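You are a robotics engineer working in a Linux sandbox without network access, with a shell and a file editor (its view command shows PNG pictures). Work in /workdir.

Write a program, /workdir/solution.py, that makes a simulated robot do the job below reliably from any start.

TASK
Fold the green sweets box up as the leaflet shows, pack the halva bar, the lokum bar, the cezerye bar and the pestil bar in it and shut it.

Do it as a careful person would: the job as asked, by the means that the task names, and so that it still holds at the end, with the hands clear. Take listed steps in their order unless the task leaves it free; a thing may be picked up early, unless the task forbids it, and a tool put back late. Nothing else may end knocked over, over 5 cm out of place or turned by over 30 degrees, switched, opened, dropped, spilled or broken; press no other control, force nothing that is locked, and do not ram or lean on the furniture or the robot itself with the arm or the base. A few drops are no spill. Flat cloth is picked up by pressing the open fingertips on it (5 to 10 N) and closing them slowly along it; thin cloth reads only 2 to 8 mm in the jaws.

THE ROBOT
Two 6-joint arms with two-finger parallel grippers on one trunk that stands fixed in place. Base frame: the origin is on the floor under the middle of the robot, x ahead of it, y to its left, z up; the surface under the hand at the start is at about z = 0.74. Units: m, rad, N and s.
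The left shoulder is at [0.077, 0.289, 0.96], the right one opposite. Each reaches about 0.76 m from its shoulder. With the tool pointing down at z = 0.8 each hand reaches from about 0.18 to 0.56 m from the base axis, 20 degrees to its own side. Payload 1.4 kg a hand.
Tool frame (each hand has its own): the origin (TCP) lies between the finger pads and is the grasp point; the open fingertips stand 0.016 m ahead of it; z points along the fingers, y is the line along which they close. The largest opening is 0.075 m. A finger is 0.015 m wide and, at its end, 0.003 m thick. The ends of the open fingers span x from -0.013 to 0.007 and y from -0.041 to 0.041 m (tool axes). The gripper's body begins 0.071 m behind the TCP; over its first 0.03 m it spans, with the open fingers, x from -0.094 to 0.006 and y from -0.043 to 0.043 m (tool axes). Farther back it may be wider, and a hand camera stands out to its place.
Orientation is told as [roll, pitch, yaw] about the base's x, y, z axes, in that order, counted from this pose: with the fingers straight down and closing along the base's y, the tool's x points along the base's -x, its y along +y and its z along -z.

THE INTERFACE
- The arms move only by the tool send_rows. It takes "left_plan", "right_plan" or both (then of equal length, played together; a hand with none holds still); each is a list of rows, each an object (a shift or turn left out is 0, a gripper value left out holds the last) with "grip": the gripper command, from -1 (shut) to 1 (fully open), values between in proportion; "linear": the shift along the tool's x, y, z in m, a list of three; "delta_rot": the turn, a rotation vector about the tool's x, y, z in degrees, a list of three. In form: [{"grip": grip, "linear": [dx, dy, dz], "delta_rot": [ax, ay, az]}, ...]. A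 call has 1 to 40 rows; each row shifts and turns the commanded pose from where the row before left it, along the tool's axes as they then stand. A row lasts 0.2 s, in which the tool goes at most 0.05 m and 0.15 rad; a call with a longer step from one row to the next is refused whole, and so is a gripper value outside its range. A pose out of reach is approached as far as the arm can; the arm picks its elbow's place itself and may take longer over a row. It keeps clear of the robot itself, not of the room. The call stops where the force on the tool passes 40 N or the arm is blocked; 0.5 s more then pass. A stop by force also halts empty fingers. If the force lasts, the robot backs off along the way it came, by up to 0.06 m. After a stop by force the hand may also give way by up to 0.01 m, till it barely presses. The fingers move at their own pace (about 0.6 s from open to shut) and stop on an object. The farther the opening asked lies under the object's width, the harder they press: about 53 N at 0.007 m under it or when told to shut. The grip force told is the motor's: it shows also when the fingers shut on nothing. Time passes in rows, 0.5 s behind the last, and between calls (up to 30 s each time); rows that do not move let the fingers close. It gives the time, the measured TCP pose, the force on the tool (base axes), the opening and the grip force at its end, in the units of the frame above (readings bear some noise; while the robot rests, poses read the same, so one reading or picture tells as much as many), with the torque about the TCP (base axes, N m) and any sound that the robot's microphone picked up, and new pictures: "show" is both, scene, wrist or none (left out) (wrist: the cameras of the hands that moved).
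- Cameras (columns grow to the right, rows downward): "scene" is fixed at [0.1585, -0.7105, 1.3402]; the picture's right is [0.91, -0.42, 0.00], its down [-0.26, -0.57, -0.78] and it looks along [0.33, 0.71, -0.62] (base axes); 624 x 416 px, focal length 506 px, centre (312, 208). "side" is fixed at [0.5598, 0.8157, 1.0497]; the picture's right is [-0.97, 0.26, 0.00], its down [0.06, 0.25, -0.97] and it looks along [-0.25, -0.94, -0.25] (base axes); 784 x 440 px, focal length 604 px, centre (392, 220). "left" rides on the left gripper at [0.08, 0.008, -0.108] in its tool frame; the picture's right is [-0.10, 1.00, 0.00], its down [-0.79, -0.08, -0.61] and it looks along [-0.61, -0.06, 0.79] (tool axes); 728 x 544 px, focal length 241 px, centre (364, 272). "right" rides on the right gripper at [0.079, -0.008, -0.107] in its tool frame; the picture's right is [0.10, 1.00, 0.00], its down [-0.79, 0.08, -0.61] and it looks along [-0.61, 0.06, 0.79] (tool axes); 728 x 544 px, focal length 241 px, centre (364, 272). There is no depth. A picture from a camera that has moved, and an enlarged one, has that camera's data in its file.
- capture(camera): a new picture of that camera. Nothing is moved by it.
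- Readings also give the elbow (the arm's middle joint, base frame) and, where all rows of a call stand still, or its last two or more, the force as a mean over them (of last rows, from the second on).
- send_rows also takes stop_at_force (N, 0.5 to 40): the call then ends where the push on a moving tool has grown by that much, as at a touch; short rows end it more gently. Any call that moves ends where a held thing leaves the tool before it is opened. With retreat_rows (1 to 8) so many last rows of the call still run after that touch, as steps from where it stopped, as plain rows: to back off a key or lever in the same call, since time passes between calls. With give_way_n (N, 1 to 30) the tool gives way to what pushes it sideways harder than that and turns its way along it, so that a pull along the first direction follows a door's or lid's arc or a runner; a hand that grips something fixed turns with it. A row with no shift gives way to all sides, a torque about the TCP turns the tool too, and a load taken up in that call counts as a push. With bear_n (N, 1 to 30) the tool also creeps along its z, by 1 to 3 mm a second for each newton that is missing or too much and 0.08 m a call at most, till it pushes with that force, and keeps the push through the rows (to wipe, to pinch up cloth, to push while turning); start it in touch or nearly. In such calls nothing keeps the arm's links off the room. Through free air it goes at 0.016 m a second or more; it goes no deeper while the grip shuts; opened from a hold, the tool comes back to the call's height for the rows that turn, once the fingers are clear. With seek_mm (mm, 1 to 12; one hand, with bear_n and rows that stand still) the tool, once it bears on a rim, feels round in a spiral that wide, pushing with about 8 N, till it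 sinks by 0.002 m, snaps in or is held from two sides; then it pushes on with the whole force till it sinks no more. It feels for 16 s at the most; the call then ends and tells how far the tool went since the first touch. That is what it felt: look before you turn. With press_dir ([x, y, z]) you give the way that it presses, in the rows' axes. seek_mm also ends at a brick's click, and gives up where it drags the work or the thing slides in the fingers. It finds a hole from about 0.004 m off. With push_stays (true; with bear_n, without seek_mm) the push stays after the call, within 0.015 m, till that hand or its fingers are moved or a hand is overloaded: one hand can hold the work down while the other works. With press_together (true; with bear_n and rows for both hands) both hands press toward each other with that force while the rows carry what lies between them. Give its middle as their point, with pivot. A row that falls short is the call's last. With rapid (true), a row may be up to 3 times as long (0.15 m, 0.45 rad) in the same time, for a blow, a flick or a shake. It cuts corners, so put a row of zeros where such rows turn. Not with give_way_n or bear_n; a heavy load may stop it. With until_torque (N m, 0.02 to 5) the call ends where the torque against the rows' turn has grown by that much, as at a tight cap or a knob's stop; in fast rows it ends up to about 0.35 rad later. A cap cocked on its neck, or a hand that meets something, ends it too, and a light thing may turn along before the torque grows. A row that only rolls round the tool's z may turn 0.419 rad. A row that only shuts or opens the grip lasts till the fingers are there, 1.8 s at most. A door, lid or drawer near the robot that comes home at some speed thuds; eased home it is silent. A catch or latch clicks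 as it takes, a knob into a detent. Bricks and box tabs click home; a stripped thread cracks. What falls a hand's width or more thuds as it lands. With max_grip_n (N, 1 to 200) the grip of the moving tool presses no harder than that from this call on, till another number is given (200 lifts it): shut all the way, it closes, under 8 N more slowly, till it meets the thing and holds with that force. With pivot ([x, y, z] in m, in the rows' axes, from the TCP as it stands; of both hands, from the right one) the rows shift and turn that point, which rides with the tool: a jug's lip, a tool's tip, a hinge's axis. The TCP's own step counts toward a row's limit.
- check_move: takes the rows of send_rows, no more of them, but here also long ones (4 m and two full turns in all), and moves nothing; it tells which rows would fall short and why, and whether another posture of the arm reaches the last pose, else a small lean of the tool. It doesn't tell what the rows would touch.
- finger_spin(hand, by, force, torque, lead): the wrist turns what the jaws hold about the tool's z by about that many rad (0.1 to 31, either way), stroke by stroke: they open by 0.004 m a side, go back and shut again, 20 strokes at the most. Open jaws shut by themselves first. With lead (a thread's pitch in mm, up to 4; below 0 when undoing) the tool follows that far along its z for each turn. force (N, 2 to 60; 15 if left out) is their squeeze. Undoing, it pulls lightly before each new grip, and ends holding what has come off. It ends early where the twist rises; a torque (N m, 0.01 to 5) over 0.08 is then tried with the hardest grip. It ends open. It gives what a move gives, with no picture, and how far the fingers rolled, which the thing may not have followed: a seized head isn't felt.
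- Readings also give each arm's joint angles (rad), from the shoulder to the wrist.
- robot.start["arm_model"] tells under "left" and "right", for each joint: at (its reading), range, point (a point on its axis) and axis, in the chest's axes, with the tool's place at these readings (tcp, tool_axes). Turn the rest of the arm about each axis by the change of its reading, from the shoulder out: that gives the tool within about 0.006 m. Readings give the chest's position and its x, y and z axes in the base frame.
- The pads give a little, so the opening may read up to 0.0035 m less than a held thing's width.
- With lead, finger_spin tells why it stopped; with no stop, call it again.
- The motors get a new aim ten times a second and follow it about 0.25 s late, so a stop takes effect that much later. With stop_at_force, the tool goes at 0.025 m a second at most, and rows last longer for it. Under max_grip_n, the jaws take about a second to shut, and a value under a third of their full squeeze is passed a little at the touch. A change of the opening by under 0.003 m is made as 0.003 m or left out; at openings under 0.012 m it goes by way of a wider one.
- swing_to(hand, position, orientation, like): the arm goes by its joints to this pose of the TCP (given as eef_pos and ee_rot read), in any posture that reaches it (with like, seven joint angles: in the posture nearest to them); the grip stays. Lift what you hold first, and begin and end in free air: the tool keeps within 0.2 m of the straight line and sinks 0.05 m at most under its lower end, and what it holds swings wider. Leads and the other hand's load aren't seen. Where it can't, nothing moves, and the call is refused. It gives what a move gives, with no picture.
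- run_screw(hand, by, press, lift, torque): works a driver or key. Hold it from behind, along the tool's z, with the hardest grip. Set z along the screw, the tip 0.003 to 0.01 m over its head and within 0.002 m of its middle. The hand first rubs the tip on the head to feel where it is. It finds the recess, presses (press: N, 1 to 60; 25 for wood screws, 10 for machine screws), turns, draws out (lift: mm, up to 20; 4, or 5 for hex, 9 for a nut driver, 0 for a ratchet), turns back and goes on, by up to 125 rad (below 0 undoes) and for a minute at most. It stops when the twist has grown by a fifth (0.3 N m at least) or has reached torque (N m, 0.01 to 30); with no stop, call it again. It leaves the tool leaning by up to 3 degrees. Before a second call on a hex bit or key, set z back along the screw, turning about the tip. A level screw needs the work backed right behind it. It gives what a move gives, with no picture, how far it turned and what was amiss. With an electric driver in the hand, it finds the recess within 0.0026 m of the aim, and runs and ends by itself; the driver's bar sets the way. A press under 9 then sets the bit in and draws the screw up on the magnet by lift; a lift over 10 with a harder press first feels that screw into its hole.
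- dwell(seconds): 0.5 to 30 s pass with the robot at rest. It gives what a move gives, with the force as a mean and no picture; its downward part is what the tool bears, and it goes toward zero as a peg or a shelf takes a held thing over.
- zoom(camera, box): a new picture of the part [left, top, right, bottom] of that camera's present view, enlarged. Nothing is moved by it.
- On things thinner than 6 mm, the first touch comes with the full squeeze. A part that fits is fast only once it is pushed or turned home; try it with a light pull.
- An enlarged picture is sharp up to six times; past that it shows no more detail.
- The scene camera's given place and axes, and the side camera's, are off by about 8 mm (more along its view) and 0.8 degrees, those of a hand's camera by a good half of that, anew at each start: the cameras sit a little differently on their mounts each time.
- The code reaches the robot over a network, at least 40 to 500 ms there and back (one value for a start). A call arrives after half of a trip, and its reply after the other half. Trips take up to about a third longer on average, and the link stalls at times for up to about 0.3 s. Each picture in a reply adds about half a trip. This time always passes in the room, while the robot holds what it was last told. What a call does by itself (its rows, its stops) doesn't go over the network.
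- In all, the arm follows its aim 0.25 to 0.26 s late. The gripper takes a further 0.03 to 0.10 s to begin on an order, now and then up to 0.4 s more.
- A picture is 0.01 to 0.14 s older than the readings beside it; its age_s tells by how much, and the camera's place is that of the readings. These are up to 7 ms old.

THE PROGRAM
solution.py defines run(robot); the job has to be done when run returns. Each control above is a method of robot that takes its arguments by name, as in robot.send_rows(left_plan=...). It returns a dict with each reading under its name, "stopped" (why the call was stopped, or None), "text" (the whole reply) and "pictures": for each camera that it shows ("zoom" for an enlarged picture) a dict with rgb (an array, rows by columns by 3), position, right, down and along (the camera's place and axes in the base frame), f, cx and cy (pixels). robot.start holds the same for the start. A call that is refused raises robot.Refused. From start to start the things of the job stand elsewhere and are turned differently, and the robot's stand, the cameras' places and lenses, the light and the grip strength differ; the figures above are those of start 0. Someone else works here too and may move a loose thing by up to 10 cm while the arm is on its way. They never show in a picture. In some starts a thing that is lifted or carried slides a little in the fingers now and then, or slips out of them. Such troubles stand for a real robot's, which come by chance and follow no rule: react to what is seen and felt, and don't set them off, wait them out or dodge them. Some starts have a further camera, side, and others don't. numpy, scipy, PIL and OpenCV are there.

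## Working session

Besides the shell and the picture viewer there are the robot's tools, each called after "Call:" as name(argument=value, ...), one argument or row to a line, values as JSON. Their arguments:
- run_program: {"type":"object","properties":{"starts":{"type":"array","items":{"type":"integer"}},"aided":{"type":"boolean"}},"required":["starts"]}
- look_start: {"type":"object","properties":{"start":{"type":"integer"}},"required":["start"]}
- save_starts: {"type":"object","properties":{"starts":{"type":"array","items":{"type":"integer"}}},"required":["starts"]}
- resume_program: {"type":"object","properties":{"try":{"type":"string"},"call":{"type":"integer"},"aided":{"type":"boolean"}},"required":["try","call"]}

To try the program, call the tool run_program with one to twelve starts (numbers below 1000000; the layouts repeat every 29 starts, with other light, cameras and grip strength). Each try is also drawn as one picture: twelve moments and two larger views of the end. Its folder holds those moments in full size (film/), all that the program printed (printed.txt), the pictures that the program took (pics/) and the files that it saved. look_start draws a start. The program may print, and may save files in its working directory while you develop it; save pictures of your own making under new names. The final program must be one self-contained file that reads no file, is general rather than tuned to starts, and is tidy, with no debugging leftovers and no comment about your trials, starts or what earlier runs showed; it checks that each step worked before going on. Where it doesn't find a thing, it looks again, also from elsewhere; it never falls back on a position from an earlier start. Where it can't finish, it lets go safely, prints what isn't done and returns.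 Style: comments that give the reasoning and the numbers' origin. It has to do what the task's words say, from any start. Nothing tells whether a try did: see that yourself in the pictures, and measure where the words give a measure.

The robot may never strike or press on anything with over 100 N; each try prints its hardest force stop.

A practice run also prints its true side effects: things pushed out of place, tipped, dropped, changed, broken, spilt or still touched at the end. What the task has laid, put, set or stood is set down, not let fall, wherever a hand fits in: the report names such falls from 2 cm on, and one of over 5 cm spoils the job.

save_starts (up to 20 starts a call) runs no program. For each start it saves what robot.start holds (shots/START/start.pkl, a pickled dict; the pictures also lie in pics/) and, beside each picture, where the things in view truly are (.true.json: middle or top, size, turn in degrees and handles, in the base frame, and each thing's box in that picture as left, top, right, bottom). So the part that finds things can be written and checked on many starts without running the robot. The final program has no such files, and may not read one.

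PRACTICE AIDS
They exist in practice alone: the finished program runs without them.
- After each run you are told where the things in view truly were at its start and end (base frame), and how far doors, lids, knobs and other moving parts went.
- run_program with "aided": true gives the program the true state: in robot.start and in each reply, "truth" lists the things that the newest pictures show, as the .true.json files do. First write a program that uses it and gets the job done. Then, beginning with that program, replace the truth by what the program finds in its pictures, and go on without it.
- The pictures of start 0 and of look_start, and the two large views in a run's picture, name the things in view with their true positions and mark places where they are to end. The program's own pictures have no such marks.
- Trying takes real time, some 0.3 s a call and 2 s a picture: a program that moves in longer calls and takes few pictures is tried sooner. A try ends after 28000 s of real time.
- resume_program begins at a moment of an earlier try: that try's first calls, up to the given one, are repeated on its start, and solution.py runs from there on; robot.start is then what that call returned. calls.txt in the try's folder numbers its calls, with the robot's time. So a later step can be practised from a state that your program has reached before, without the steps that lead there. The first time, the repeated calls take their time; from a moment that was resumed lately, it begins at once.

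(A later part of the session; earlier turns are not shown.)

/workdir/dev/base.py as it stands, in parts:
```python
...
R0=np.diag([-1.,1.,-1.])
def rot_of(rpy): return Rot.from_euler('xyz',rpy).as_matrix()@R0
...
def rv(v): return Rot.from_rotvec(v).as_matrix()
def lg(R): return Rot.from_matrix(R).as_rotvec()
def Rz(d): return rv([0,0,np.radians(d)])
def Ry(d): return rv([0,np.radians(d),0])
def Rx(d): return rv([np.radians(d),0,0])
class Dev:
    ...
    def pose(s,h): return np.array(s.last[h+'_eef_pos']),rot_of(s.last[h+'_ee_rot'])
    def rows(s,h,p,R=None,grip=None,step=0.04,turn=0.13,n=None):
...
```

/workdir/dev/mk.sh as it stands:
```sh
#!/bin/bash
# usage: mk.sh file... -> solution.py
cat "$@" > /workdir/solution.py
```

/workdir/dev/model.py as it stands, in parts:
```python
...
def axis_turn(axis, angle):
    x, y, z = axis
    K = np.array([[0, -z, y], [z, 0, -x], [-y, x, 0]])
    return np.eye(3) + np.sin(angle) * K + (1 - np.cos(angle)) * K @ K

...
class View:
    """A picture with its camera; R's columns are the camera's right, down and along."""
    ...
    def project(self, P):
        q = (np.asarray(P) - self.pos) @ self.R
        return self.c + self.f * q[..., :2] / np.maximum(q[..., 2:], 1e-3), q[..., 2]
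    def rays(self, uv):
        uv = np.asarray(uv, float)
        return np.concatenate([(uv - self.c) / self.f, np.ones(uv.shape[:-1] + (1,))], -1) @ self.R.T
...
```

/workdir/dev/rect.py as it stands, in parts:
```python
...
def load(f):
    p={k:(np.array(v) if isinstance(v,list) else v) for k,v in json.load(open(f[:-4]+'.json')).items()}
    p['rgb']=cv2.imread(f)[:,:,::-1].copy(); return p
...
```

View /workdir/pics/a.png

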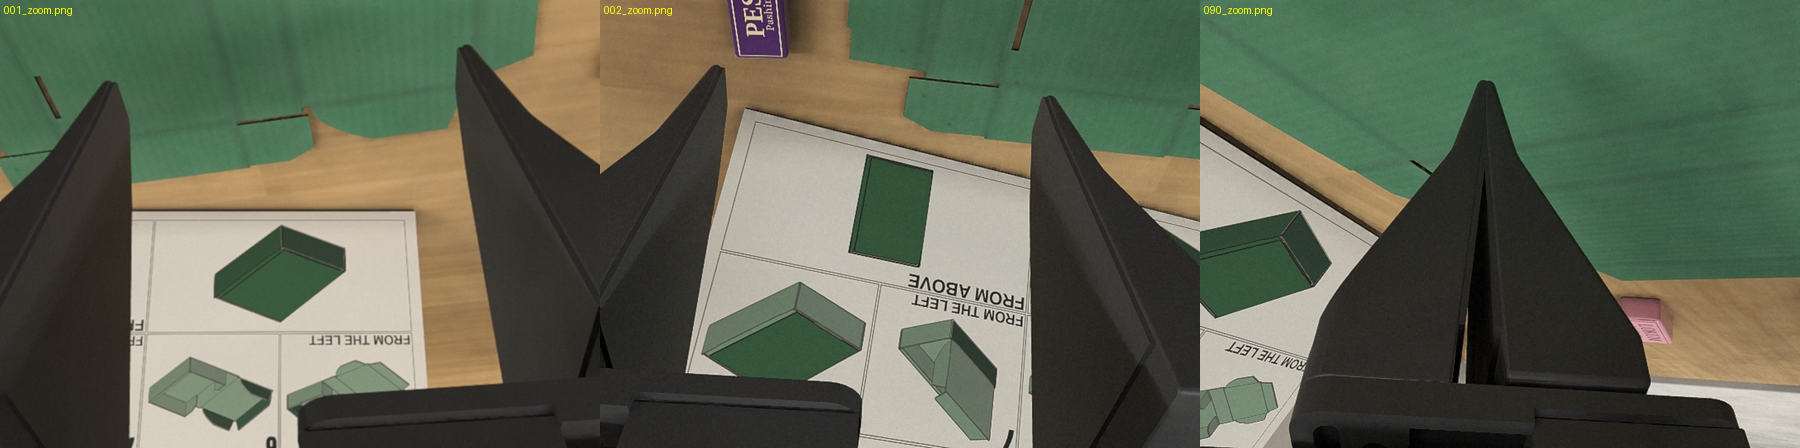

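```bash
cd /workdir; cat > dev/kin.py <<'EOF'
# ---------------------------------------------------------------- arm kinematics
JOINTS = [0, 1, 3, 4, 5, 6]
class Chain:
    """The six turning joints of one arm, from robot.start['arm_model']."""
    def __init__(self, start, hand):
        m = start['arm_model'][hand]
        chest = np.array(start['chest position'], float)
        self.q0 = np.array(m['at'])[JOINTS]
        self.lo, self.hi = np.array(m['range'])[JOINTS].T
        self.point = np.array(m['point'])[JOINTS] + chest
        self.axis = np.array(m['axis'])[JOINTS]
        self.axis /= np.linalg.norm(self.axis, axis=1, keepdims=True)
        self.tcp = np.array(m['tcp']) + chest
        self.R = Rot.from_matrix(np.array(m['tool_axes']).T).as_matrix()
    def links(self, q):
        R, t, points, axes = np.eye(3), np.zeros(3), [], []
        for p, a, d in zip(self.point, self.axis, q - self.q0):
            points.append(R @ p + t)
            axes.append(R @ a)
            Q = axis_turn(a, d)
            R, t = R @ Q, t + R @ (p - Q @ p)
        return R @ self.tcp + t, R @ self.R, np.array(points), np.array(axes)
    def fk(self, q):
        return self.links(q)[:2]
    def jac(self, q):
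        p, R, points, axes = self.links(q)
        return p, R, np.r_[np.cross(axes, p - points).T, axes.T]
    def ik(self, p, R, q, margin=0.0):
        """Joint angles near q for a pose, and what is left over (m, with 0.1 m to the radian)."""
        W = np.array([1, 1, 1, 0.1, 0.1, 0.1])
        lo, hi = self.lo + margin, self.hi - margin
        q = np.clip(q, lo, hi)
        for _ in range(40):
            pc, Rc, J = self.jac(q)
            e = W * np.r_[p - pc, lg(R @ Rc.T)]
            if e @ e < 1e-11:
                break
            J = W[:, None] * J
            push = J.T @ e
            J[:, ((q <= lo) & (push < 0)) | ((q >= hi) & (push > 0))] = 0
            dq = np.linalg.solve(J.T @ J + 1e-5 * np.eye(6), J.T @ e)
            if dq @ dq < 1e-12:
                break
            q = np.clip(q + dq * min(1, 0.4 / np.abs(dq).max()), lo, hi)
        return q, np.linalg.norm(e)
EOF
cat > dev/t3.py <<'EOF'
for f in ['base','model','dbg','kin']: exec(open(f'dev/{f}.py').read())
from scipy.optimize import least_squares
np.set_printoptions(suppress=True,linewidth=200)
S=pickle.load(open('shots/20/start.pkl','rb'))
D=pickle.load(open('runs/006_start20/cal.pkl','rb'))
C=pickle.load(open('dev/cal20.pkl','rb'))
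ch=Chain(S,'right')
qp=ch.q0
for (cmd,r,pic),(q,p,R,pt,Rt,g,sp) in zip(D,C):
    q=q[JOINTS]; pf,Rf=ch.fk(q)
    qc,e=ch.ik(*cmd,q); qt,_=ch.ik(pt,Rt,q,-1)
    print('fk',np.round((p-pf)*1000,1),'dir',np.round(q-qp,1),'read-cmd',np.round((q-qc)*1000).astype(int),'true-read',np.round((qt-q)*1000).astype(int)); qp=q
EOF
python3 dev/t3.py
```

```text
fk [ 0.2 -0.2  0.4] dir [-0.   0.2  0.4 -1.  -0.1  1. ] read-cmd [ -7 -13  -6  39   2 -41] true-read [ 11 -14   4  14  18 -23]
fk [-0.2 -0.5 -0.4] dir [ 0.6  0.3 -0.6  0.4  0.5 -1.9] read-cmd [ -2 -26   2  15 -17  40] true-read [  2 -20  40  -9  20   4]
fk [ 0.6 -0.1  0.4] dir [-0.8  0.1 -0.2  0.4 -0.4  1.3] read-cmd [  5 -24  14 -12  21 -29] true-read [ 19 -14  19 -17  17 -14]
fk [-0.1  0.2 -0. ] dir [ 0.4 -0.3  0.8 -0.6  0.1  0.5] read-cmd [  0  24  -6  43 -21 -38] true-read [ 19  -1  -3   8  19 -14]
fk [-0.1  0.  -0.2] dir [ 0.   0.2 -0.8  0.7 -0.1 -2.3] read-cmd [ -8 -27  24 -18 -13  28] true-read [ 0 -5  8 -5 22 -4]
fk [ 0.4 -0.1 -0.3] dir [ 0.  -0.   0.4 -0.6  0.2  0.7] read-cmd [ -5  32 -24  39 -23 -32] true-read [  8 -20  37   0  19 -32]
fk [ 0.2 -0.8 -0.6] dir [ 0.3  0.4 -1.1  0.8  0.2  1.2] read-cmd [ 1  3 -9  4 -1  2] true-read [ 12 -30  66 -49  19 -24]
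fk [ 0.1  0.  -0.2] dir [-0.4 -0.6  1.2 -0.7 -0.6 -1.7] read-cmd [  8 -10  41 -19  65  94] true-read [  9 -14  23 -11  34  11]
fk [0.3 0.1 0.3] dir [ 0.4  0.4 -0.8  0.7  0.5  1.9] read-cmd [ 0  1 -1  1 -1 -2] true-read [ 18 -13  26 -30  21  -4]
fk [0.1 0.1 0.1] dir [-0.3 -0.9  1.5 -1.4  0.  -1.4] read-cmd [ 23  22 -10  60  67  65] true-read [ 32 -18  26   7  49  26]
fk [ 0.3 -0.3 -0. ] dir [-0.2  0.3 -0.3  0.2 -0.3  0.3] read-cmd [ 14 -24  32 -13  48   0] true-read [ 23 -26  34 -16  35  -8]
fk [0.3 0.2 0.5] dir [ 0.5  0.2 -0.3  0.1  0.3  1.8] read-cmd [ -2   3  13 -16  -5 -37] true-read [ 13  -8  11 -13  24 -38]
fk [-0.2  0.1 -0.2] dir [-0.2  0.3 -0.5  0.2 -0.4 -0.9] read-cmd [  4  -6  11 -17  38  38] true-read [ 11 -11  18 -12  22  -7]
fk [ 0.5 -0.3  0.7] dir [-0.3  0.1 -0.3  0.3  0.  -0.5] read-cmd [  5  -9  -2 -15  14  52] true-read [ 13 -24  48 -35  10   1]
fk [-0.1 -0.5 -0.7] dir [ 0.2 -0.2  0.4 -0.1 -0.3 -1. ] read-cmd [  7  46 -12  -7  40  46] true-read [ -2 -20  40 -13  32 -11]
fk [ 0.2 -0.1  0.4] dir [ 0.   0.5 -0.9  0.5  0.1  0.1] read-cmd [ 1 -1  3 -2  0  0] true-read [ -2 -57 116 -73  25 -22]
fk [-0.1  0.3 -0.2] dir [ 0.4 -0.5  0.8 -0.5  0.5  0.6] read-cmd [  0  46 -35  74 -48 -34] true-read [ 10 -13  39  -9  12 -28]
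fk [-0.1 -0.2 -0.6] dir [-0.4  0.3 -0.4 -0.  -0.4  0.4] read-cmd [  5 -28  32  43  56 -20] true-read [ 15 -33  57 -20  36 -29]
fk [-0.2  0.2  0. ] dir [ 0.1 -0.1  0.1  0.6  0.3  1.4] read-cmd [-1  1  0  1 -1  1] true-read [ 14  10  -7 -14  21 -14]
fk [ 0.1 -0.4  0.2] dir [-0. -0.  0.  0.  0.  0.] read-cmd [ 1  2 -2  1  0  0] true-read [ 19   9  -9 -12  20  -2]
fk [ 0.1 -0.2  0.1] dir [-0.  -0.7  0.8 -0.8  0.3 -1.3] read-cmd [  0  -6 -39  78  10  54] true-read [ 33 -13  28   3  34  21]
fk [-0.5 -0.5 -0.7] dir [-0.4  0.4 -0.5  0.1 -0.3  0.3] read-cmd [ -8 -51   9   0  13 -25] true-read [ 22 -23  38 -27  27 -11]
fk [-0.2 -0.   0.6] dir [ 0.2  0.3 -0.6  0.4 -0.2 -0.1] read-cmd [ -9 -55  18  -2   2  15] true-read [ 11 -16  30 -21  20  -9]
fk [ 0.7 -0.3  0.3] dir [ 0.   0.1 -0.3  0.2  0.4 -0.4] read-cmd [-16 -19 -27  43 -40  32] true-read [  8 -39  75 -39   6   6]
fk [-0.3  0.  -0.6] dir [ 0.2 -0.2  0.5 -0.5 -0.6 -0.5] read-cmd [-10 -17  -7  31  14  22] true-read [  4 -24  53 -22  34 -16]
fk [ 0.1 -0.2 -0.1] dir [-0.2 -0.8  1.3 -0.7  0.1  0.3] read-cmd [  9 -29 -23  82 -19  -6] true-read [ 27 -12  19   4  28 -16]
fk [0.2 0.3 0.2] dir [-0.3  0.5 -1.   0.8  0.6  1.4] read-cmd [ -5 -51  12 -16 -27 -36] true-read [ 21  13 -17   1   7 -14]
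fk [-0.2 -0.4 -0.1] dir [ 0.5 -0.1  0.2 -0.5 -0.1 -0.2] read-cmd [ -7 -46  -6  51   7  29] true-read [  9 -16  27   0  23 -11]
fk [ 0.7 -0.2  0. ] dir [-0.3  0.   0.1 -0.1 -0.4 -2. ] read-cmd [ -3 -34 -10   0   9  52] true-read [  7 -16  30 -13  31   2]
fk [-0.1  0.  -0.1] dir [ 0.1  0.6 -1.2  0.9  0.1  0.1] read-cmd [ 0  2 -5  3  0  0] true-read [   0  -70  136 -106   20  -22]
fk [0.  0.4 0.2] dir [-0.1 -0.4  1.  -0.5  0.4  0.6] read-cmd [  5  33 -15 110   4 -21] true-read [ 19  -8  18   3  13 -16]
fk [0.4 0.2 0.3] dir [ 0.4 -0.1  0.1 -0.3 -0.1  0.6] read-cmd [  3  65 -64 129  14 -17] true-read [ 13 -13  31  -5  31 -24]
fk [-0.1 -0.2 -0.2] dir [-0.7 -0.5  0.6 -0.2 -0.5 -0.6] read-cmd [ 15   2 -54  92  95  41] true-read [ 17 -36  42 -21  39   7]
fk [ 0.2 -0.3 -0.2] dir [ 0.4  1.  -1.5  1.   0.6  1.2] read-cmd [ 1  2 -5  4  1  1] true-read [ 10 -13  32 -26  11 -10]
fk [-0.2  0.1 -0. ] dir [ 0.1 -0.7  1.1 -0.7 -0.   0.5] read-cmd [  2  42 -12  44   8 -29] true-read [ 18  21 -23  29  26 -14]
fk [ 0.1 -0.3 -0.3] dir [ 0.  -0.3  0.8 -0.8 -0.3 -1.6] read-cmd [  9  33 -14  40  36  44] true-read [ 23 -13  25  -8  42  13]
```

```bash
cd /workdir; cat > dev/t4.py <<'EOF'
for f in ['base','model','dbg','kin']: exec(open(f'dev/{f}.py').read())
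import json,glob
np.set_printoptions(suppress=True,linewidth=200)
res={'left':[],'right':[]}
for s in range(29):
    S=pickle.load(open(f'shots/{s}/start.pkl','rb'))
    for h in res:
        v=View(S['pictures'][h]); p,R=np.array(S[h+'_eef_pos']),rot_of(S[h+'_ee_rot'])
        im=cv2.resize(v.rgb,None,fx=4,fy=4,interpolation=cv2.INTER_CUBIC).astype(float)
        mx=im.max(2); mn=im.min(2)
        dark=((mx<75)&(mx-mn<22)).astype(np.uint8); dark[:4*215]=0; dark[4*300:]=0
        n,lab,st,_=cv2.connectedComponentsWithStats(cv2.morphologyEx(dark,cv2.MORPH_OPEN,np.ones((3,3))))
        tips=[]
        for sg in(-1,1):
            u=v.project(p+R@[0,sg*0.047,-0.035])[0]
            l=lab[4*295,int(u[0]*4)]
            ys,xs=np.nonzero(lab==l); k=ys<=ys.min()+4
            tips.append([(xs[k].mean()+.5)/4-.5,(ys.min())/4-.5])
        d=v.rays(np.array(tips))@R; o=(v.pos-p)@R
        # depth such that both have the same x+z and are 76.5 mm apart
        A=np.array([[-d[0,1],d[1,1]],[-(d[0,2]-.6*d[0,0]),d[1,2]-.6*d[1,0]]]); t=np.linalg.solve(A,[0.0765,0])
        P=o+t[:,None]*d
        res[h].append(np.r_[P.mean(0),P[1,0]-P[0,0]]*1000)
for h in res:
    a=np.array(res[h]); print(h,np.median(a,0),1.48*np.median(np.abs(a-np.median(a,0)),0)); print(np.round(a[:10],1).tolist())
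for s in range(29):
    tr=sum([json.load(open(f))['things'] for f in glob.glob(f'shots/{s}/pics/*.true.json')],[])
    T={t['name']:t for t in tr}
    if 'leaflet' in T: print(s,T['leaflet'])
S=pickle.load(open('shots/20/start.pkl','rb'))
ch=Chain(S,'right')
print('reach radius from shoulder axis, tips at z=0.742; rows: tilt outward, cols: roll about tool z')
for tilt in(-30,-20,-10,0,10,20,30,45,60):
    row=[]
    for roll in(0,45,90,110):
        ok=[]
        q=ch.q0
        for r in np.arange(0.12,0.8,0.01):
            R=Ry(-tilt)@Rz(roll)@R0
            q,e=ch.ik(np.array([0.06+r,-0.3,0.742])-R@[0,0,0.016],R,ch.q0,0.05)
            if e<1e-4: ok.append(r)
        row.append((round(min(ok),2),round(max(ok),2)) if ok else None)
    print(tilt,[tuple(map(float,r)) if r else None for r in row])
EOF
python3 dev/t4.py
```

```text
Traceback (most recent call last):
  File "/workdir/dev/t4.py", line 21, in <module>
    A=np.array([[-d[0,1],d[1,1]],[-(d[0,2]-.6*d[0,0]),d[1,2]-.6*d[1,0]]]); t=np.linalg.solve(A,[0.0765,0])
                                                                             ~~~~~~~~~~~~~~~^^^^^^^^^^^^^^
numpy.linalg.LinAlgError: Singular matrix
```

```bash
cd /workdir; sed -i 's/        d=v.rays(np.array(tips))@R; o=/        if abs(tips[0][0]-tips[1][0])<80: continue\n&/' dev/t4.py; python3 dev/t4.py
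```

```text
left [12.36078636 -1.58772517 10.78955059 -0.55676051] [3.10713311 2.62469404 2.30359493 1.09099703]
[[5.6, -2.6, 21.4, -0.6], [6.5, -3.4, 11.5, -1.0], [7.9, -0.2, 11.2, -1.7], [13.5, -0.1, 8.9, -0.5], [12.4, -2.5, 9.2, -1.3], [13.7, -1.6, 11.4, -0.6], [14.0, -0.4, 12.3, -5.3], [9.9, 1.0, 10.8, 0.3], [7.5, -3.1, 15.1, -0.3], [13.0, -1.6, 5.5, -0.4]]
right [10.71697532 -0.11122536 10.78442821  0.3041681 ] [4.48129456 2.94226    5.5608882  0.75739134]
[[8.0, 0.9, 8.1, 0.5], [9.9, -2.4, 9.7, 0.4], [18.5, -6.7, 7.4, -8.0], [10.7, -0.4, 12.3, 0.2], [5.9, 2.0, 12.3, 1.2], [14.3, 3.6, 9.2, 0.7], [10.2, -0.9, 14.9, 0.2], [8.7, -2.4, 9.2, -0.4], [4.5, 1.2, 15.4, 0.4], [12.2, 5.8, 4.8, 2.3]]
reach radius from shoulder axis, tips at z=0.742; rows: tilt outward, cols: roll about tool z
-30 [(0.12, 0.34), (0.12, 0.35), (0.12, 0.37), (0.12, 0.38)]
-20 [(0.12, 0.39), (0.12, 0.4), (0.12, 0.43), (0.12, 0.44)]
-10 [(0.12, 0.44), (0.12, 0.45), (0.12, 0.48), (0.12, 0.5)]
0 [(0.12, 0.49), (0.12, 0.5), (0.12, 0.53), (0.12, 0.54)]
10 [(0.12, 0.53), (0.12, 0.54), (0.15, 0.57), (0.17, 0.59)]
20 [(0.16, 0.58), (0.17, 0.59), (0.2, 0.62), (0.22, 0.63)]
30 [(0.21, 0.62), (0.22, 0.63), (0.24, 0.66), (0.26, 0.67)]
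45 [(0.27, 0.68), (0.28, 0.69), (0.29, 0.71), (0.3, 0.72)]
60 [(0.35, 0.73), (0.37, 0.73), (0.12, 0.74), (0.12, 0.75)]
```

```bash
cd /workdir; cat > dev/t5.py <<'EOF'
for f in ['base','model','dbg','kin']: exec(open(f'dev/{f}.py').read())
np.set_printoptions(suppress=True,linewidth=200)
S=pickle.load(open('shots/20/start.pkl','rb'))
D=pickle.load(open('runs/006_start20/cal.pkl','rb'))
ch=Chain(S,'right')
for (cmd,r,pic) in D[:22]:
    q=np.array(r['right_joint angles'])[JOINTS]; p,R,J=ch.jac(q)
    qc,e=ch.ik(*cmd,q)
    tau=J.T@np.r_[r['right_ft_force'],r['right_ft_torque']]
    print(r['t'],'read-cmd',np.round((q-qc)*1000).astype(int),'tau',np.round(tau,2))
print(D[6][1]['text'])
EOF
python3 dev/t5.py
```

```text
5.2 read-cmd [ -7 -13  -6  39   2 -41] tau [-0.03 -0.66 -0.56 -0.15 -0.08  0.01]
10.0 read-cmd [ -2 -26   2  15 -17  40] tau [-0.   -0.56  0.33  0.63  0.11  0.05]
14.1 read-cmd [  5 -24  14 -12  21 -29] tau [ 0.15  0.54  1.56  1.26  0.09 -0.24]
15.7 read-cmd [  0  24  -6  43 -21 -38] tau [ 0.22 -0.27 -1.7  -1.18 -0.13  0.19]
20.3 read-cmd [ -8 -27  24 -18 -13  28] tau [-0.59  1.13  2.61  1.99  0.1   0.34]
22.3 read-cmd [ -5  32 -24  39 -23 -32] tau [ 0.05 -0.41 -1.9  -1.43 -0.07 -0.18]
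24.6 read-cmd [ 1  3 -9  4 -1  2] tau [ 0.04  1.7   2.25  2.18 -0.06 -0.34]
27.6 read-cmd [  8 -10  41 -19  65  94] tau [-0.46  0.05 -1.45 -1.34  0.23 -0.2 ]
31.1 read-cmd [ 0  1 -1  1 -1 -2] tau [ 0.16  0.93  2.69  2.45  0.04 -0.39]
33.9 read-cmd [ 23  22 -10  60  67  65] tau [ 0.4  -0.47 -1.75 -1.02 -0.18 -0.03]
35.7 read-cmd [ 14 -24  32 -13  48   0] tau [ 0.36  0.82  2.24  1.29 -0.09  0.01]
38.6 read-cmd [ -2   3  13 -16  -5 -37] tau [ 0.01  0.37  1.89  1.28 -0.03 -0.3 ]
40.7 read-cmd [  4  -6  11 -17  38  38] tau [ 1.26  1.05  2.75  2.   -0.36 -0.11]
42.4 read-cmd [  5  -9  -2 -15  14  52] tau [ 0.01  1.18  2.64  2.18 -0.03 -0.  ]
45.1 read-cmd [  7  46 -12  -7  40  46] tau [-0.73 -0.54 -2.74 -2.32  0.29 -0.35]
46.3 read-cmd [ 1 -1  3 -2  0  0] tau [ 0.39  1.18  2.03  2.18 -0.03  0.22]
48.0 read-cmd [  0  46 -35  74 -48 -34] tau [ 0.96 -1.31 -2.82 -2.03 -0.24 -0.13]
50.2 read-cmd [  5 -28  32  43  56 -20] tau [ 0.3   1.96  3.2   2.57 -0.02 -0.05]
53.4 read-cmd [-1  1  0  1 -1  1] tau [-0.54 -0.62 -2.31 -2.22  0.1   0.34]
54.2 read-cmd [ 1  2 -2  1  0  0] tau [ 0.26  0.05 -1.55 -1.8  -0.22  0.33]
57.1 read-cmd [  0  -6 -39  78  10  54] tau [ 0.33 -0.52 -1.66 -1.06 -0.09  0.11]
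58.9 read-cmd [ -8 -51   9   0  13 -25] tau [-0.41  0.91  2.26  1.65  0.18 -0.22]
t: 24.6
left_eef_pos: [0.2457, 0.4176, 0.9545]
left_ee_rot: [-0.002, 0.018, 0.012]
left_ft_force: [-2.7, -2.4, -1.6]
left_ft_torque: [0.03, 0.05, 0.04]
left_grip_width: 0.075
left_grip_force: 0.0
left_joint angles: [-0.471, -0.031, 0.0, 1.962, 1.227, 1.578, -0.459]
left_elbow: [0.0698, 0.3049, 1.2239]
right_eef_pos: [0.3999, 0.0451, 0.8897]
right_ee_rot: [-0.11, -0.19, 0.017]
right_ft_force: [-6.5, -6.7, -2.4]
right_ft_torque: [0.08, -0.01, 0.07]
right_grip_width: 0.075
right_grip_force: 0.1
right_joint angles: [0.803, 1.101, 0.0, 0.489, 1.494, 1.782, 0.791]
right_elbow: [0.2379, -0.1159, 1.0791]
right hand out of reach, approached as far as the arm can: row 8 (row 8: joint 4 at its end (1 is at the shoulder); short by 0.008 m and 0.035 rad)
right joints allow a turn about the tool's z of: [1.222, 0.0]
chest position: [-0.0, 0.0001, 0.9601]
chest axes: [[1.0, 0.0, 0.0], [0.0, 1.0, 0.0], [0.0, 0.0, 1.0]]
```

```bash
cd /workdir; cat > dev/e4.py <<'EOF'
def run(robot):
    d=Dev(robot); h='right'; ch=Chain(robot.start,h)
    log=open('log.txt','w')
    def go(tag,p,R,**kw):
        r=d.last=robot.send_rows(right_plan=d.rows(h,p,R,**kw))
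        rep(tag,r)
    def rep(tag,r):
        q=np.array(r['right_joint angles'])[JOINTS]; qc,e=ch.ik(*d.cmd[h],q); pm,Rm=d.pose(h)
        print(tag,r['t'],np.round(pm*1000,1),'err',np.round((pm-d.cmd[h][0])*1000,1),np.round(np.degrees(lg(Rm@d.cmd[h][1].T)),1),'q-qc',np.round((q-qc)*1000).astype(int),r['right_ft_force'],file=log)
    p=np.array([0.36,-0.15,0.85])
    go('move',p,R0)
    for k in range(3): go('still',p,R0)
    d.last=robot.dwell(seconds=5); rep('dwell',d.last)
    for k in range(8): p=p+[0.002,0,0]; go('+x',p,R0)
    for k in range(10): p=p-[0.002,0,0]; go('-x',p,R0)
    for k in range(5): p=p+[0,0,0.003]; go('+z',p,R0)
    for k in range(7): p=p-[0,0,0.003]; go('-z',p,R0)
    for dv in([0.05,0,0],[-0.05,0,0],[0,0.05,0],[0,-0.05,0],[0,0,0.05],[0,0,-0.05])*2:
        p=p+dv; go(str(dv),p,R0,n=8)
    for R in (Rz(60)@R0,R0,Rx(30)@R0,R0,Ry(-30)@R0,R0):
        go('rot',p,R); go('still',p,R)
    log.close()
EOF
dev/mk.sh dev/base.py dev/model.py dev/kin.py dev/dbg.py dev/e4.py
```

```text
(no output)
```

Call:
run_program(
  starts=[20],
)

```text
start 20: the program ran to its end; ended at 74 s after 59 calls; force stops 0; side effects: none; picture: runs/007_start20/film.png
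truly, at the start (base frame, m): green sweets box middle [0.354, -0.071, 0.741], turned 0.0 degrees; halva bar middle [0.273, 0.258, 0.749], turned -1.0 degrees; green sweets box inside top [0.354, -0.069, 0.743], turned 0.0 degrees; lokum bar middle [0.446, 0.293, 0.749], turned 77.0 degrees; cezerye bar middle [0.25, -0.302, 0.749], turned -4.0 degrees; pestil bar middle [0.401, -0.289, 0.749], turned -174.0 degrees; green sweets box inner wall middle [0.354, -0.212, 0.741], turned to 0.0 degrees (shut 90.0, open 0.0); green sweets box wall top middle [0.354, -0.186, 0.741], turned to -0.0 degrees (shut 90.0, open 0.0); green sweets box front wall middle [0.354, -0.16, 0.741], turned to -0.0 degrees (shut 90.0, open 0.0); green sweets box left front ear middle [0.235, -0.163, 0.741], turned to -0.0 degrees (shut 90.0, open 0.0); green sweets box left lid wing middle [0.245, 0.105, 0.741], turned to 0.0 degrees (shut 90.0, open 0.0); green sweets box left back ear middle [0.235, 0.018, 0.741], turned to 0.0 degrees (shut 90.0, open 0.0); green sweets box lid middle [0.354, 0.102, 0.741], turned to -0.0 degrees (shut 90.0, open 0.0); green sweets box back wall middle [0.354, 0.018, 0.741], turned to -0.0 degrees (shut 90.0, open 0.0); green sweets box right front ear middle [0.473, -0.163, 0.741], turned to -0.0 degrees (shut 90.0, open 0.0); green sweets box left side middle [0.235, -0.071, 0.741], turned to 0.0 degrees (shut 90.0, open 0.0)
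truly, at the end (base frame, m): green sweets box middle [0.354, -0.071, 0.741], turned 0.0 degrees; halva bar middle [0.273, 0.258, 0.749], turned -1.0 degrees; green sweets box inside top [0.354, -0.069, 0.743], turned 0.0 degrees; lokum bar middle [0.446, 0.293, 0.749], turned 77.0 degrees; cezerye bar middle [0.25, -0.302, 0.749], turned -4.0 degrees; pestil bar middle [0.401, -0.289, 0.749], turned -174.0 degrees; green sweets box front wall middle [0.354, -0.16, 0.741], turned to -0.0 degrees (shut 90.0, open 0.0); green sweets box wall top middle [0.354, -0.186, 0.741], turned to -0.0 degrees (shut 90.0, open 0.0); green sweets box inner wall middle [0.354, -0.212, 0.741], turned to 0.0 degrees (shut 90.0, open 0.0); green sweets box right front ear middle [0.473, -0.163, 0.741], turned to -0.0 degrees (shut 90.0, open 0.0); green sweets box left front ear middle [0.235, -0.163, 0.741], turned to -0.0 degrees (shut 90.0, open 0.0); green sweets box right side middle [0.473, -0.071, 0.741], turned to 0.0 degrees (shut 90.0, open 0.0); green sweets box left side middle [0.235, -0.071, 0.741], turned to 0.0 degrees (shut 90.0, open 0.0); green sweets box back wall middle [0.354, 0.018, 0.741], turned to -0.0 degrees (shut 90.0, open 0.0); green sweets box right back ear middle [0.473, 0.018, 0.741], turned to 0.0 degrees (shut 90.0, open 0.0); green sweets box left back ear middle [0.235, 0.018, 0.741], turned to 0.0 degrees (shut 90.0, open 0.0)
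truly, parts that move: green sweets box inner wall turns from 90 (shut) to 0 (open) degrees: 0 at the start, 0 to 0 on the way, 0 at the end; green sweets box wall top turns from 90 (shut) to 0 (open) degrees: -0 at the start, -0 to -0 on the way, -0 at the end; green sweets box front wall turns from 90 (shut) to 0 (open) degrees: -0 at the start, -0 to -0 on the way, -0 at the end; green sweets box left front ear turns from 90 (shut) to 0 (open) degrees: -0 at the start, -0 to -0 on the way, -0 at the end; green sweets box left lid wing turns from 90 (shut) to 0 (open) degrees: 0 at the start, 0 to 0 on the way, 0 at the end; green sweets box left back ear turns from 90 (shut) to 0 (open) degrees: 0 at the start, 0 to 0 on the way, 0 at the end; green sweets box lid turns from 90 (shut) to 0 (open) degrees: -0 at the start, -0 to -0 on the way, -0 at the end; green sweets box back wall turns from 90 (shut) to 0 (open) degrees: -0 at the start, -0 to -0 on the way, -0 at the end
```

```bash
cd /workdir; cat runs/007*/log.txt
```

```text
move 1.4 [ 354.2 -152.5  858.8] err [-5.8 -2.5  8.8] [0.4 0.6 0.9] q-qc [ -3 -28   5  30 -11 -18] [-0.9, -0.8, 0.8]
still 2.1 [ 357.9 -150.5  858.1] err [-2.1 -0.5  8.1] [ 0.8 -0.3  0.4] q-qc [ -3 -28   5  13 -11 -10] [-0.7, -0.3, 1.6]
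still 2.9 [ 357.9 -150.4  858. ] err [-2.1 -0.4  8. ] [ 0.8 -0.3  0.4] q-qc [ -3 -28   5  13 -11 -10] [-0.9, 0.0, 0.7]
still 3.7 [ 357.8 -150.4  858. ] err [-2.2 -0.4  8. ] [ 0.7 -0.3  0.4] q-qc [ -3 -28   5  13 -11 -10] [-0.6, -0.5, 1.6]
dwell 9.2 [ 357.6 -150.4  857.7] err [-2.4 -0.4  7.7] [ 0.7 -0.2  0.4] q-qc [ -3 -26   7  13 -11 -10] [-0.7, -1.0, 1.8]
+x 10.0 [ 357.6 -150.4  857.6] err [-4.4 -0.4  7.6] [ 0.7 -0.2  0.4] q-qc [ -1 -32  17   9 -11  -8] [-2.4, -2.2, 1.0]
+x 10.7 [ 357.  -150.9  855.2] err [-7.  -0.9  5.2] [0.5 0.2 0.3] q-qc [  1 -32  25   6 -11  -6] [-3.8, -2.5, 0.7]
+x 11.5 [ 359.5 -150.7  854.4] err [-6.5 -0.7  4.4] [0.5 0.2 0.2] q-qc [  2 -29  26   2 -11  -4] [-5.7, -3.6, 0.2]
+x 12.2 [ 361.5 -149.8  854. ] err [-6.5  0.2  4. ] [0.6 0.1 0.3] q-qc [  5 -28  27  -2 -11  -2] [-5.8, -1.9, 0.1]
+x 13.0 [ 363.9 -149.2  853.2] err [-6.1  0.8  3.2] [0.6 0.  0.2] q-qc [  5 -27  27  -5 -11   1] [-5.5, -2.0, 0.1]
+x 13.8 [ 366.9 -148.4  853.3] err [-5.1  1.6  3.3] [ 0.7 -0.2  0.1] q-qc [  5 -27  26  -7 -11   3] [-6.7, -2.0, -0.4]
+x 14.5 [ 370.2 -147.3  853.6] err [-3.8  2.7  3.6] [ 0.8 -0.5  0.1] q-qc [  7 -26  22 -11 -11   5] [-6.2, -2.3, 0.7]
+x 15.3 [ 371.9 -147.1  852.7] err [-4.1  2.9  2.7] [ 0.8 -0.5  0. ] q-qc [  7 -26  26 -14 -11   7] [-6.5, -1.3, -0.8]
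-x 16.0 [ 372.7 -147.5  852.9] err [-1.3  2.5  2.9] [ 0.8 -0.6 -0.1] q-qc [  4 -19  14 -11 -11   5] [-2.7, -0.9, -0.1]
-x 16.8 [ 372.7 -147.5  853. ] err [0.7 2.5 3. ] [ 0.8 -0.6 -0.1] q-qc [  2 -13   4  -7 -11   3] [-1.9, -0.7, 0.4]
-x 17.5 [ 372.7 -147.2  853. ] err [2.7 2.8 3. ] [ 0.9 -0.6  0. ] q-qc [  0  -6  -5  -5 -11   1] [1.2, 1.4, 0.5]
-x 18.3 [ 370.8 -147.4  852.2] err [2.8 2.6 2.2] [ 0.8 -0.4  0. ] q-qc [ -1  -1  -9  -2 -11  -2] [3.3, 1.8, 1.5]
-x 19.1 [ 366.9 -148.5  849.9] err [ 0.9  1.5 -0.1] [0.5 0.2 0.1] q-qc [ -2   6  -7   2 -11  -4] [4.6, 2.5, -0.8]
-x 19.8 [ 363.  -149.6  847.9] err [-1.   0.4 -2.1] [0.3 0.8 0.2] q-qc [ -2  12  -7   6 -11  -6] [4.8, 1.9, 0.3]
-x 20.6 [ 360.8 -150.4  846.7] err [-1.2 -0.4 -3.3] [0.1 1.1 0.2] q-qc [ -4  19 -10   9 -11  -8] [4.6, 2.2, -1.0]
-x 21.3 [ 359.  -151.2  845.7] err [-1.  -1.2 -4.3] [-0.   1.4  0.2] q-qc [ -6  23 -13  13 -11 -10] [6.2, 2.2, -0.8]
-x 22.1 [ 357.3 -151.6  845.6] err [-0.7 -1.6 -4.4] [-0.   1.5  0.2] q-qc [ -6  25 -14  14 -11 -10] [6.7, 2.3, -1.1]
-x 22.8 [ 355.2 -152.2  845.6] err [-0.8 -2.2 -4.4] [-0.1  1.6  0.2] q-qc [ -8  25 -13  14 -11 -12] [6.5, 2.2, -0.2]
+z 23.6 [ 355.2 -151.   846.8] err [-0.8 -1.  -6.2] [-0.   1.4  0.3] q-qc [ -5  24  -7   4 -11 -10] [4.9, 0.8, -0.3]
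+z 24.4 [ 355.2 -150.9  848.6] err [-0.8 -0.9 -7.4] [0.1 1.2 0.2] q-qc [ -5  26  -1  -5 -11  -8] [4.5, 1.7, -1.4]
+z 25.1 [ 355.2 -150.9  849.5] err [-0.8 -0.9 -9.5] [0.1 1.1 0.2] q-qc [ -5  26   4 -14  -9  -8] [2.8, 1.0, -2.7]
+z 25.9 [ 353.8 -151.4  850.3] err [ -2.2  -1.4 -11.7] [-0.   1.4  0.2] q-qc [ -5  29  10 -16  -9  -8] [1.8, 0.0, -3.5]
+z 26.6 [ 352.  -152.3  852.3] err [ -4.   -2.3 -12.7] [-0.2  1.7  0.2] q-qc [ -5  30  16 -17  -9  -8] [0.8, -0.4, -3.4]
-z 27.4 [ 352.3 -152.2  852.4] err [-3.7 -2.2 -9.6] [-0.1  1.6  0.2] q-qc [-5 24 10 -7 -9 -8] [1.6, -0.2, -2.6]
-z 28.2 [ 352.5 -152.   852.1] err [-3.5 -2.  -6.9] [-0.1  1.6  0.2] q-qc [-5 21  4  2 -9 -8] [2.3, 0.3, -2.0]
-z 28.9 [ 353.  -151.7  852. ] err [-3.  -1.7 -4. ] [-0.   1.4  0.2] q-qc [-5 15 -3 10 -9 -8] [3.6, 0.2, -1.0]
-z 29.7 [ 354.1 -151.2  851.7] err [-1.9 -1.2 -1.3] [0.1 1.1 0.3] q-qc [-5 12 -9 14 -9 -8] [3.6, 0.6, -1.0]
-z 30.4 [ 355.8 -150.6  850.4] err [-0.2 -0.6  0.4] [0.3 0.7 0.3] q-qc [ -5   8 -10  12  -9  -8] [3.9, 1.6, 0.5]
-z 31.2 [ 356.  -150.2  848.8] err [ 0.  -0.2  1.8] [0.4 0.5 0.3] q-qc [ -3   3 -10  13  -9  -8] [3.6, 0.5, 0.5]
-z 32.0 [ 357.1 -149.5  847.3] err [1.1 0.5 3.3] [0.5 0.1 0.3] q-qc [ -3  -2 -10  10  -9  -8] [2.9, 0.7, 1.1]
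[0.05, 0, 0] 34.1 [ 403.4 -144.6  847.1] err [-2.6  5.4  3.1] [ 0.9 -1.  -0.3] q-qc [ 10 -25  26 -22  -9  17] [-7.7, -1.5, -0.4]
[-0.05, 0, 0] 36.3 [ 353.6 -151.9  838.4] err [-2.4 -1.9 -5.6] [-0.1  1.7  0.3] q-qc [ -5  26  -9  10  -9 -12] [5.5, 1.5, -1.4]
[0, 0.05, 0] 38.4 [ 354.5 -103.   846.4] err [-1.5 -3.   2.4] [ 1.  -0.6  0.4] q-qc [ -7 -27  33 -21 -11 -14] [-5.3, -4.4, -0.6]
[0, -0.05, 0] 40.6 [ 352.5 -147.6  838.9] err [-3.5  2.4 -5.1] [-0.2  1.6 -0.5] q-qc [ 6 24 -9 10 -9 14] [6.2, 3.7, -0.5]
[0, 0, 0.05] 42.8 [ 351.2 -149.1  881.5] err [ -4.8   0.9 -12.5] [-0.2  1.5 -0.3] q-qc [  4  22  24 -20  -9   7] [-0.6, 0.6, -3.1]
[0, 0, -0.05] 44.9 [ 356.8 -146.4  853.9] err [0.8 3.6 9.9] [ 0.9 -0.8 -0.3] q-qc [  4 -25  -9  14  -9   9] [-0.3, 0.4, 2.6]
[0.05, 0, 0] 47.1 [ 402.3 -146.8  848.4] err [-3.7  3.2  4.4] [ 0.9 -1.  -0.3] q-qc [  7 -37  38 -25  -7  12] [-6.2, -2.0, -0.3]
[-0.05, 0, 0] 49.3 [ 354.8 -153.4  839.8] err [-1.2 -3.4 -4.2] [-0.2  1.6  0.3] q-qc [-10  22 -10  16  -9 -15] [5.8, 1.3, -1.2]
[0, 0.05, 0] 51.4 [ 355.4 -101.8  847.1] err [-0.6 -1.8  3.1] [ 1.  -0.7  0.4] q-qc [ -6 -25  26 -19  -9 -13] [-6.2, -3.7, -0.7]
[0, -0.05, 0] 53.6 [ 352.1 -146.8  838.2] err [-3.9  3.2 -5.8] [-0.2  1.6 -0.5] q-qc [ 9 24 -9  9 -9 16] [6.0, 3.1, -1.6]
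[0, 0, 0.05] 55.7 [ 350.4 -149.1  881.8] err [ -5.6   0.9 -12.2] [-0.2  1.5 -0.2] q-qc [  6  20  26 -20  -7   9] [-1.8, 0.7, -2.9]
[0, 0, -0.05] 57.9 [ 356.1 -146.   853.9] err [0.1 4.  9.9] [ 0.9 -0.8 -0.2] q-qc [  6 -26  -5  10  -7  11] [0.2, 0.0, 1.6]
rot 60.3 [ 357.2 -148.   847.6] err [1.2 2.  3.6] [ 0.6 -0.  -2.4] q-qc [ -5  -2 -14  11  -9  37] [3.3, 0.6, 1.7]
still 61.0 [ 358.  -148.5  847.5] err [2.  1.5 3.5] [ 0.6 -0.  -0.9] q-qc [ -5  -2 -14  11  -9  12] [2.6, 1.2, 0.6]
rot 63.4 [ 355.8 -148.4  847.4] err [-0.2  1.6  3.4] [ 0.5 -0.1  2.3] q-qc [  6  -6  -5   7  -7 -35] [0.6, 1.0, 1.3]
still 64.2 [ 355.6 -147.4  847.2] err [-0.4  2.6  3.2] [ 0.5 -0.1  1. ] q-qc [  6  -6  -5   7  -7 -12] [0.0, -0.1, 0.9]
rot 65.8 [ 353.7 -151.6  837.3] err [-2.3 -1.6 -6.7] [-2.2  1.7 -0.7] q-qc [ 10  21 -12  17  35  20] [4.7, 1.7, -2.0]
still 66.6 [ 354.6 -149.6  838.5] err [-1.4  0.4 -5.5] [-1.3  1.5 -0.4] q-qc [  8  21 -12  12  19  16] [5.8, 1.5, -0.7]
rot 68.1 [ 355.7 -146.6  847.2] err [-0.3  3.4  3.2] [ 2.5 -1.   0.9] q-qc [ -5 -28  26 -32 -33 -21] [-5.5, -2.9, -0.8]
still 68.9 [ 354.2 -150.8  847.1] err [-1.8 -0.8  3.1] [ 1.  -0.7  0.4] q-qc [ -5 -28  26 -18 -11 -10] [-5.9, -2.0, -0.1]
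rot 70.5 [ 346.3 -152.8  837.3] err [-9.7 -2.8 -6.7] [-0.7  3.7  0.9] q-qc [ -6  21 -14  50 -29 -11] [4.1, 2.0, -0.5]
still 71.2 [ 354.2 -150.8  839.4] err [-1.8 -0.8 -4.6] [-0.5  1.7  0.6] q-qc [ -6  21 -13  19 -15 -11] [4.4, 2.2, -1.0]
rot 72.8 [ 362.2 -148.5  844.4] err [6.2 1.5 0.4] [-0.1 -2.9 -0.6] q-qc [  7 -21  21 -47  22  18] [-5.0, -1.7, -1.7]
still 73.5 [ 354.6 -150.   845.9] err [-1.4  0.   1.9] [-0.1 -0.9 -0.3] q-qc [  6 -20  19 -12   7   9] [-6.8, -2.0, -0.4]
```

```bash
cd /workdir; cat > dev/t6.py <<'EOF'
for f in ['base','model','dbg','kin']: exec(open(f'dev/{f}.py').read())
from scipy.optimize import least_squares
np.set_printoptions(suppress=True,linewidth=200)
S=pickle.load(open('shots/20/start.pkl','rb'))
D=pickle.load(open('runs/006_start20/cal.pkl','rb'))
C=pickle.load(open('dev/cal20.pkl','rb'))
ch=Chain(S,'right')
rows=[]; prev=(np.array(S['right_eef_pos']),rot_of(S['right_ee_rot']))
for (cmd,r,pic),(q,p,R,pt,Rt,g,sp) in zip(D,C):
    q=ch.ik(p,R,q[JOINTS],-0.1)[0]
    _,_,J=ch.jac(q); dq=np.linalg.solve(J,np.r_[p-prev[0],lg(R@prev[1].T)]); prev=(p,R)
    P,RR,pts,ax=ch.links(q)
    # gravity torque proxy
    ms=[(pts[1]+pts[2])/2,(pts[2]+pts[3])/2,pts[4],pts[5]+RR[:,2]*0.06]; mm=[1.2,1.0,0.45,0.9]; first=[1,2,3,5]
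    tau=np.array([sum(m*np.cross(c-pts[j],[0,0,-9.81])@ax[j] for c,m,f in zip(ms,mm,first) if f>=j) for j in range(6)])
    rows.append((q,np.sign(dq),tau,pt,Rt))
rows=[r for k,r in enumerate(rows) if k not in(19,)]
def res(x,use):
    out=[]
    for q,s,tau,pt,Rt in rows:
        p,R=ch.fk(q+x[:6]+use[0]*x[6:12]*s+use[1]*x[12:18]*tau+use[2]*x[24:30]*np.tanh(tau/0.1)+use[3]*x[30:36]*(q-ch.q0))
        p=p+R@x[18:21]; R=R@rv(x[21:24])
        out+=list((pt-p)*1000)+list(lg(Rt@R.T)*300)
    return np.r_[out,x[:6]/0.03,x[6:12]/0.02,x[12:18]/0.01,x[18:21]/0.004,x[21:24]/0.007,x[24:36]/0.02]
for use in[(0,0,0,0),(1,0,0,0),(0,1,0,0),(1,1,0,0),(1,1,1,0),(1,1,1,1)]:
    s=least_squares(res,np.zeros(36),args=(use,),x_scale=0.01); e=s.fun[:6*len(rows)].reshape(-1,6)
    print(use,'rms',np.round(e.std(0),2)); print(np.round(s.x.reshape(6,6)*1000,1))
print(np.round([r[2] for r in rows[:5]],2))
EOF
python3 dev/t6.py
```

```text
(0, 0, 0, 0) rms [1.86 2.54 1.13 3.07 3.12 4.05]
[[  5.6  -0.4  24.7 -27.7  21.2 -16.6]
 [  0.    0.   -0.    0.   -0.   -0. ]
 [  0.    0.   -0.    0.    0.    0. ]
 [  2.9   3.2  -5.5   0.8   4.6  -1.3]
 [  0.    0.    0.    0.    0.    0. ]
 [  0.    0.    0.    0.    0.    0. ]]
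(1, 0, 0, 0) rms [1.66 1.9  1.06 2.38 2.14 2.21]
[[  7.7   2.1  17.9 -22.   22.2 -13.1]
 [ -3.8  -0.6   1.9  -5.5  -4.8 -12.9]
 [  0.    0.    0.    0.   -0.    0. ]
 [  3.5   2.5  -5.1   0.9   4.1  -1.1]
 [  0.    0.    0.    0.    0.    0. ]
 [  0.    0.    0.    0.    0.    0. ]]
(0, 1, 0, 0) rms [1.88 2.54 1.26 2.74 2.9  4.07]
[[  5.6   4.   12.  -24.7  20.2 -16.8]
 [  0.   -0.   -0.    0.    0.    0. ]
 [ -0.   -0.6   1.8   8.6  15.8  -0. ]
 [  2.8   3.1  -4.    1.5   2.3  -1.3]
 [  0.    0.    0.    0.    0.    0. ]
 [  0.    0.    0.    0.    0.    0. ]]
(1, 1, 0, 0) rms [1.64 1.66 1.21 2.16 2.05 2.22]
[[  7.9  -0.3 -15.2 -20.1  21.4 -13. ]
 [ -3.8  -0.3   3.   -5.2  -4.3 -12.8]
 [  0.    0.    6.8   3.8   9.4  -0. ]
 [  3.3   2.3  -3.9   1.7   3.   -1. ]
 [  0.    0.    0.    0.    0.    0. ]
 [  0.    0.    0.    0.    0.    0. ]]
(1, 1, 1, 0) rms [1.64 1.63 1.22 2.1  2.08 2.22]
[[  7.8  -0.4 -10.8 -19.6  21.3 -13. ]
 [ -3.7  -0.3   3.   -5.2  -4.3 -12.8]
 [ -0.    0.    6.9   4.9  18.8  -0. ]
 [  3.3   2.4  -3.9   1.6   3.2  -1. ]
 [ -0.   -0.2  -4.8  -1.2  -2.4  -0.1]
 [  0.    0.    0.    0.    0.    0. ]]
(1, 1, 1, 1) rms [1.59 1.53 1.27 1.86 1.97 2.07]
[[  7.4  -3.8 -20.4 -20.8  21.2 -14.1]
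 [ -3.7  -0.8   2.4  -4.6  -4.2 -11.3]
 [ -0.    0.6   9.6 -17.4   5.5  -0. ]
 [  3.6   2.5  -3.1   1.6   3.5  -1.1]
 [  0.   -1.7  -9.1   0.7  -4.6  -0.1]
 [  0.2  -5.7  -6.6 -27.3 -19.8  -4.1]]
[[ 0.    7.42  4.3   0.73  0.11  0.  ]
 [ 0.    9.83  4.99  0.64 -0.26 -0.  ]
 [ 0.    9.92  4.69  0.17  0.04  0.  ]
 [ 0.    7.39  4.02  0.34 -0.01  0.  ]
 [ 0.    9.5   4.6   0.05  0.11  0.  ]]
```

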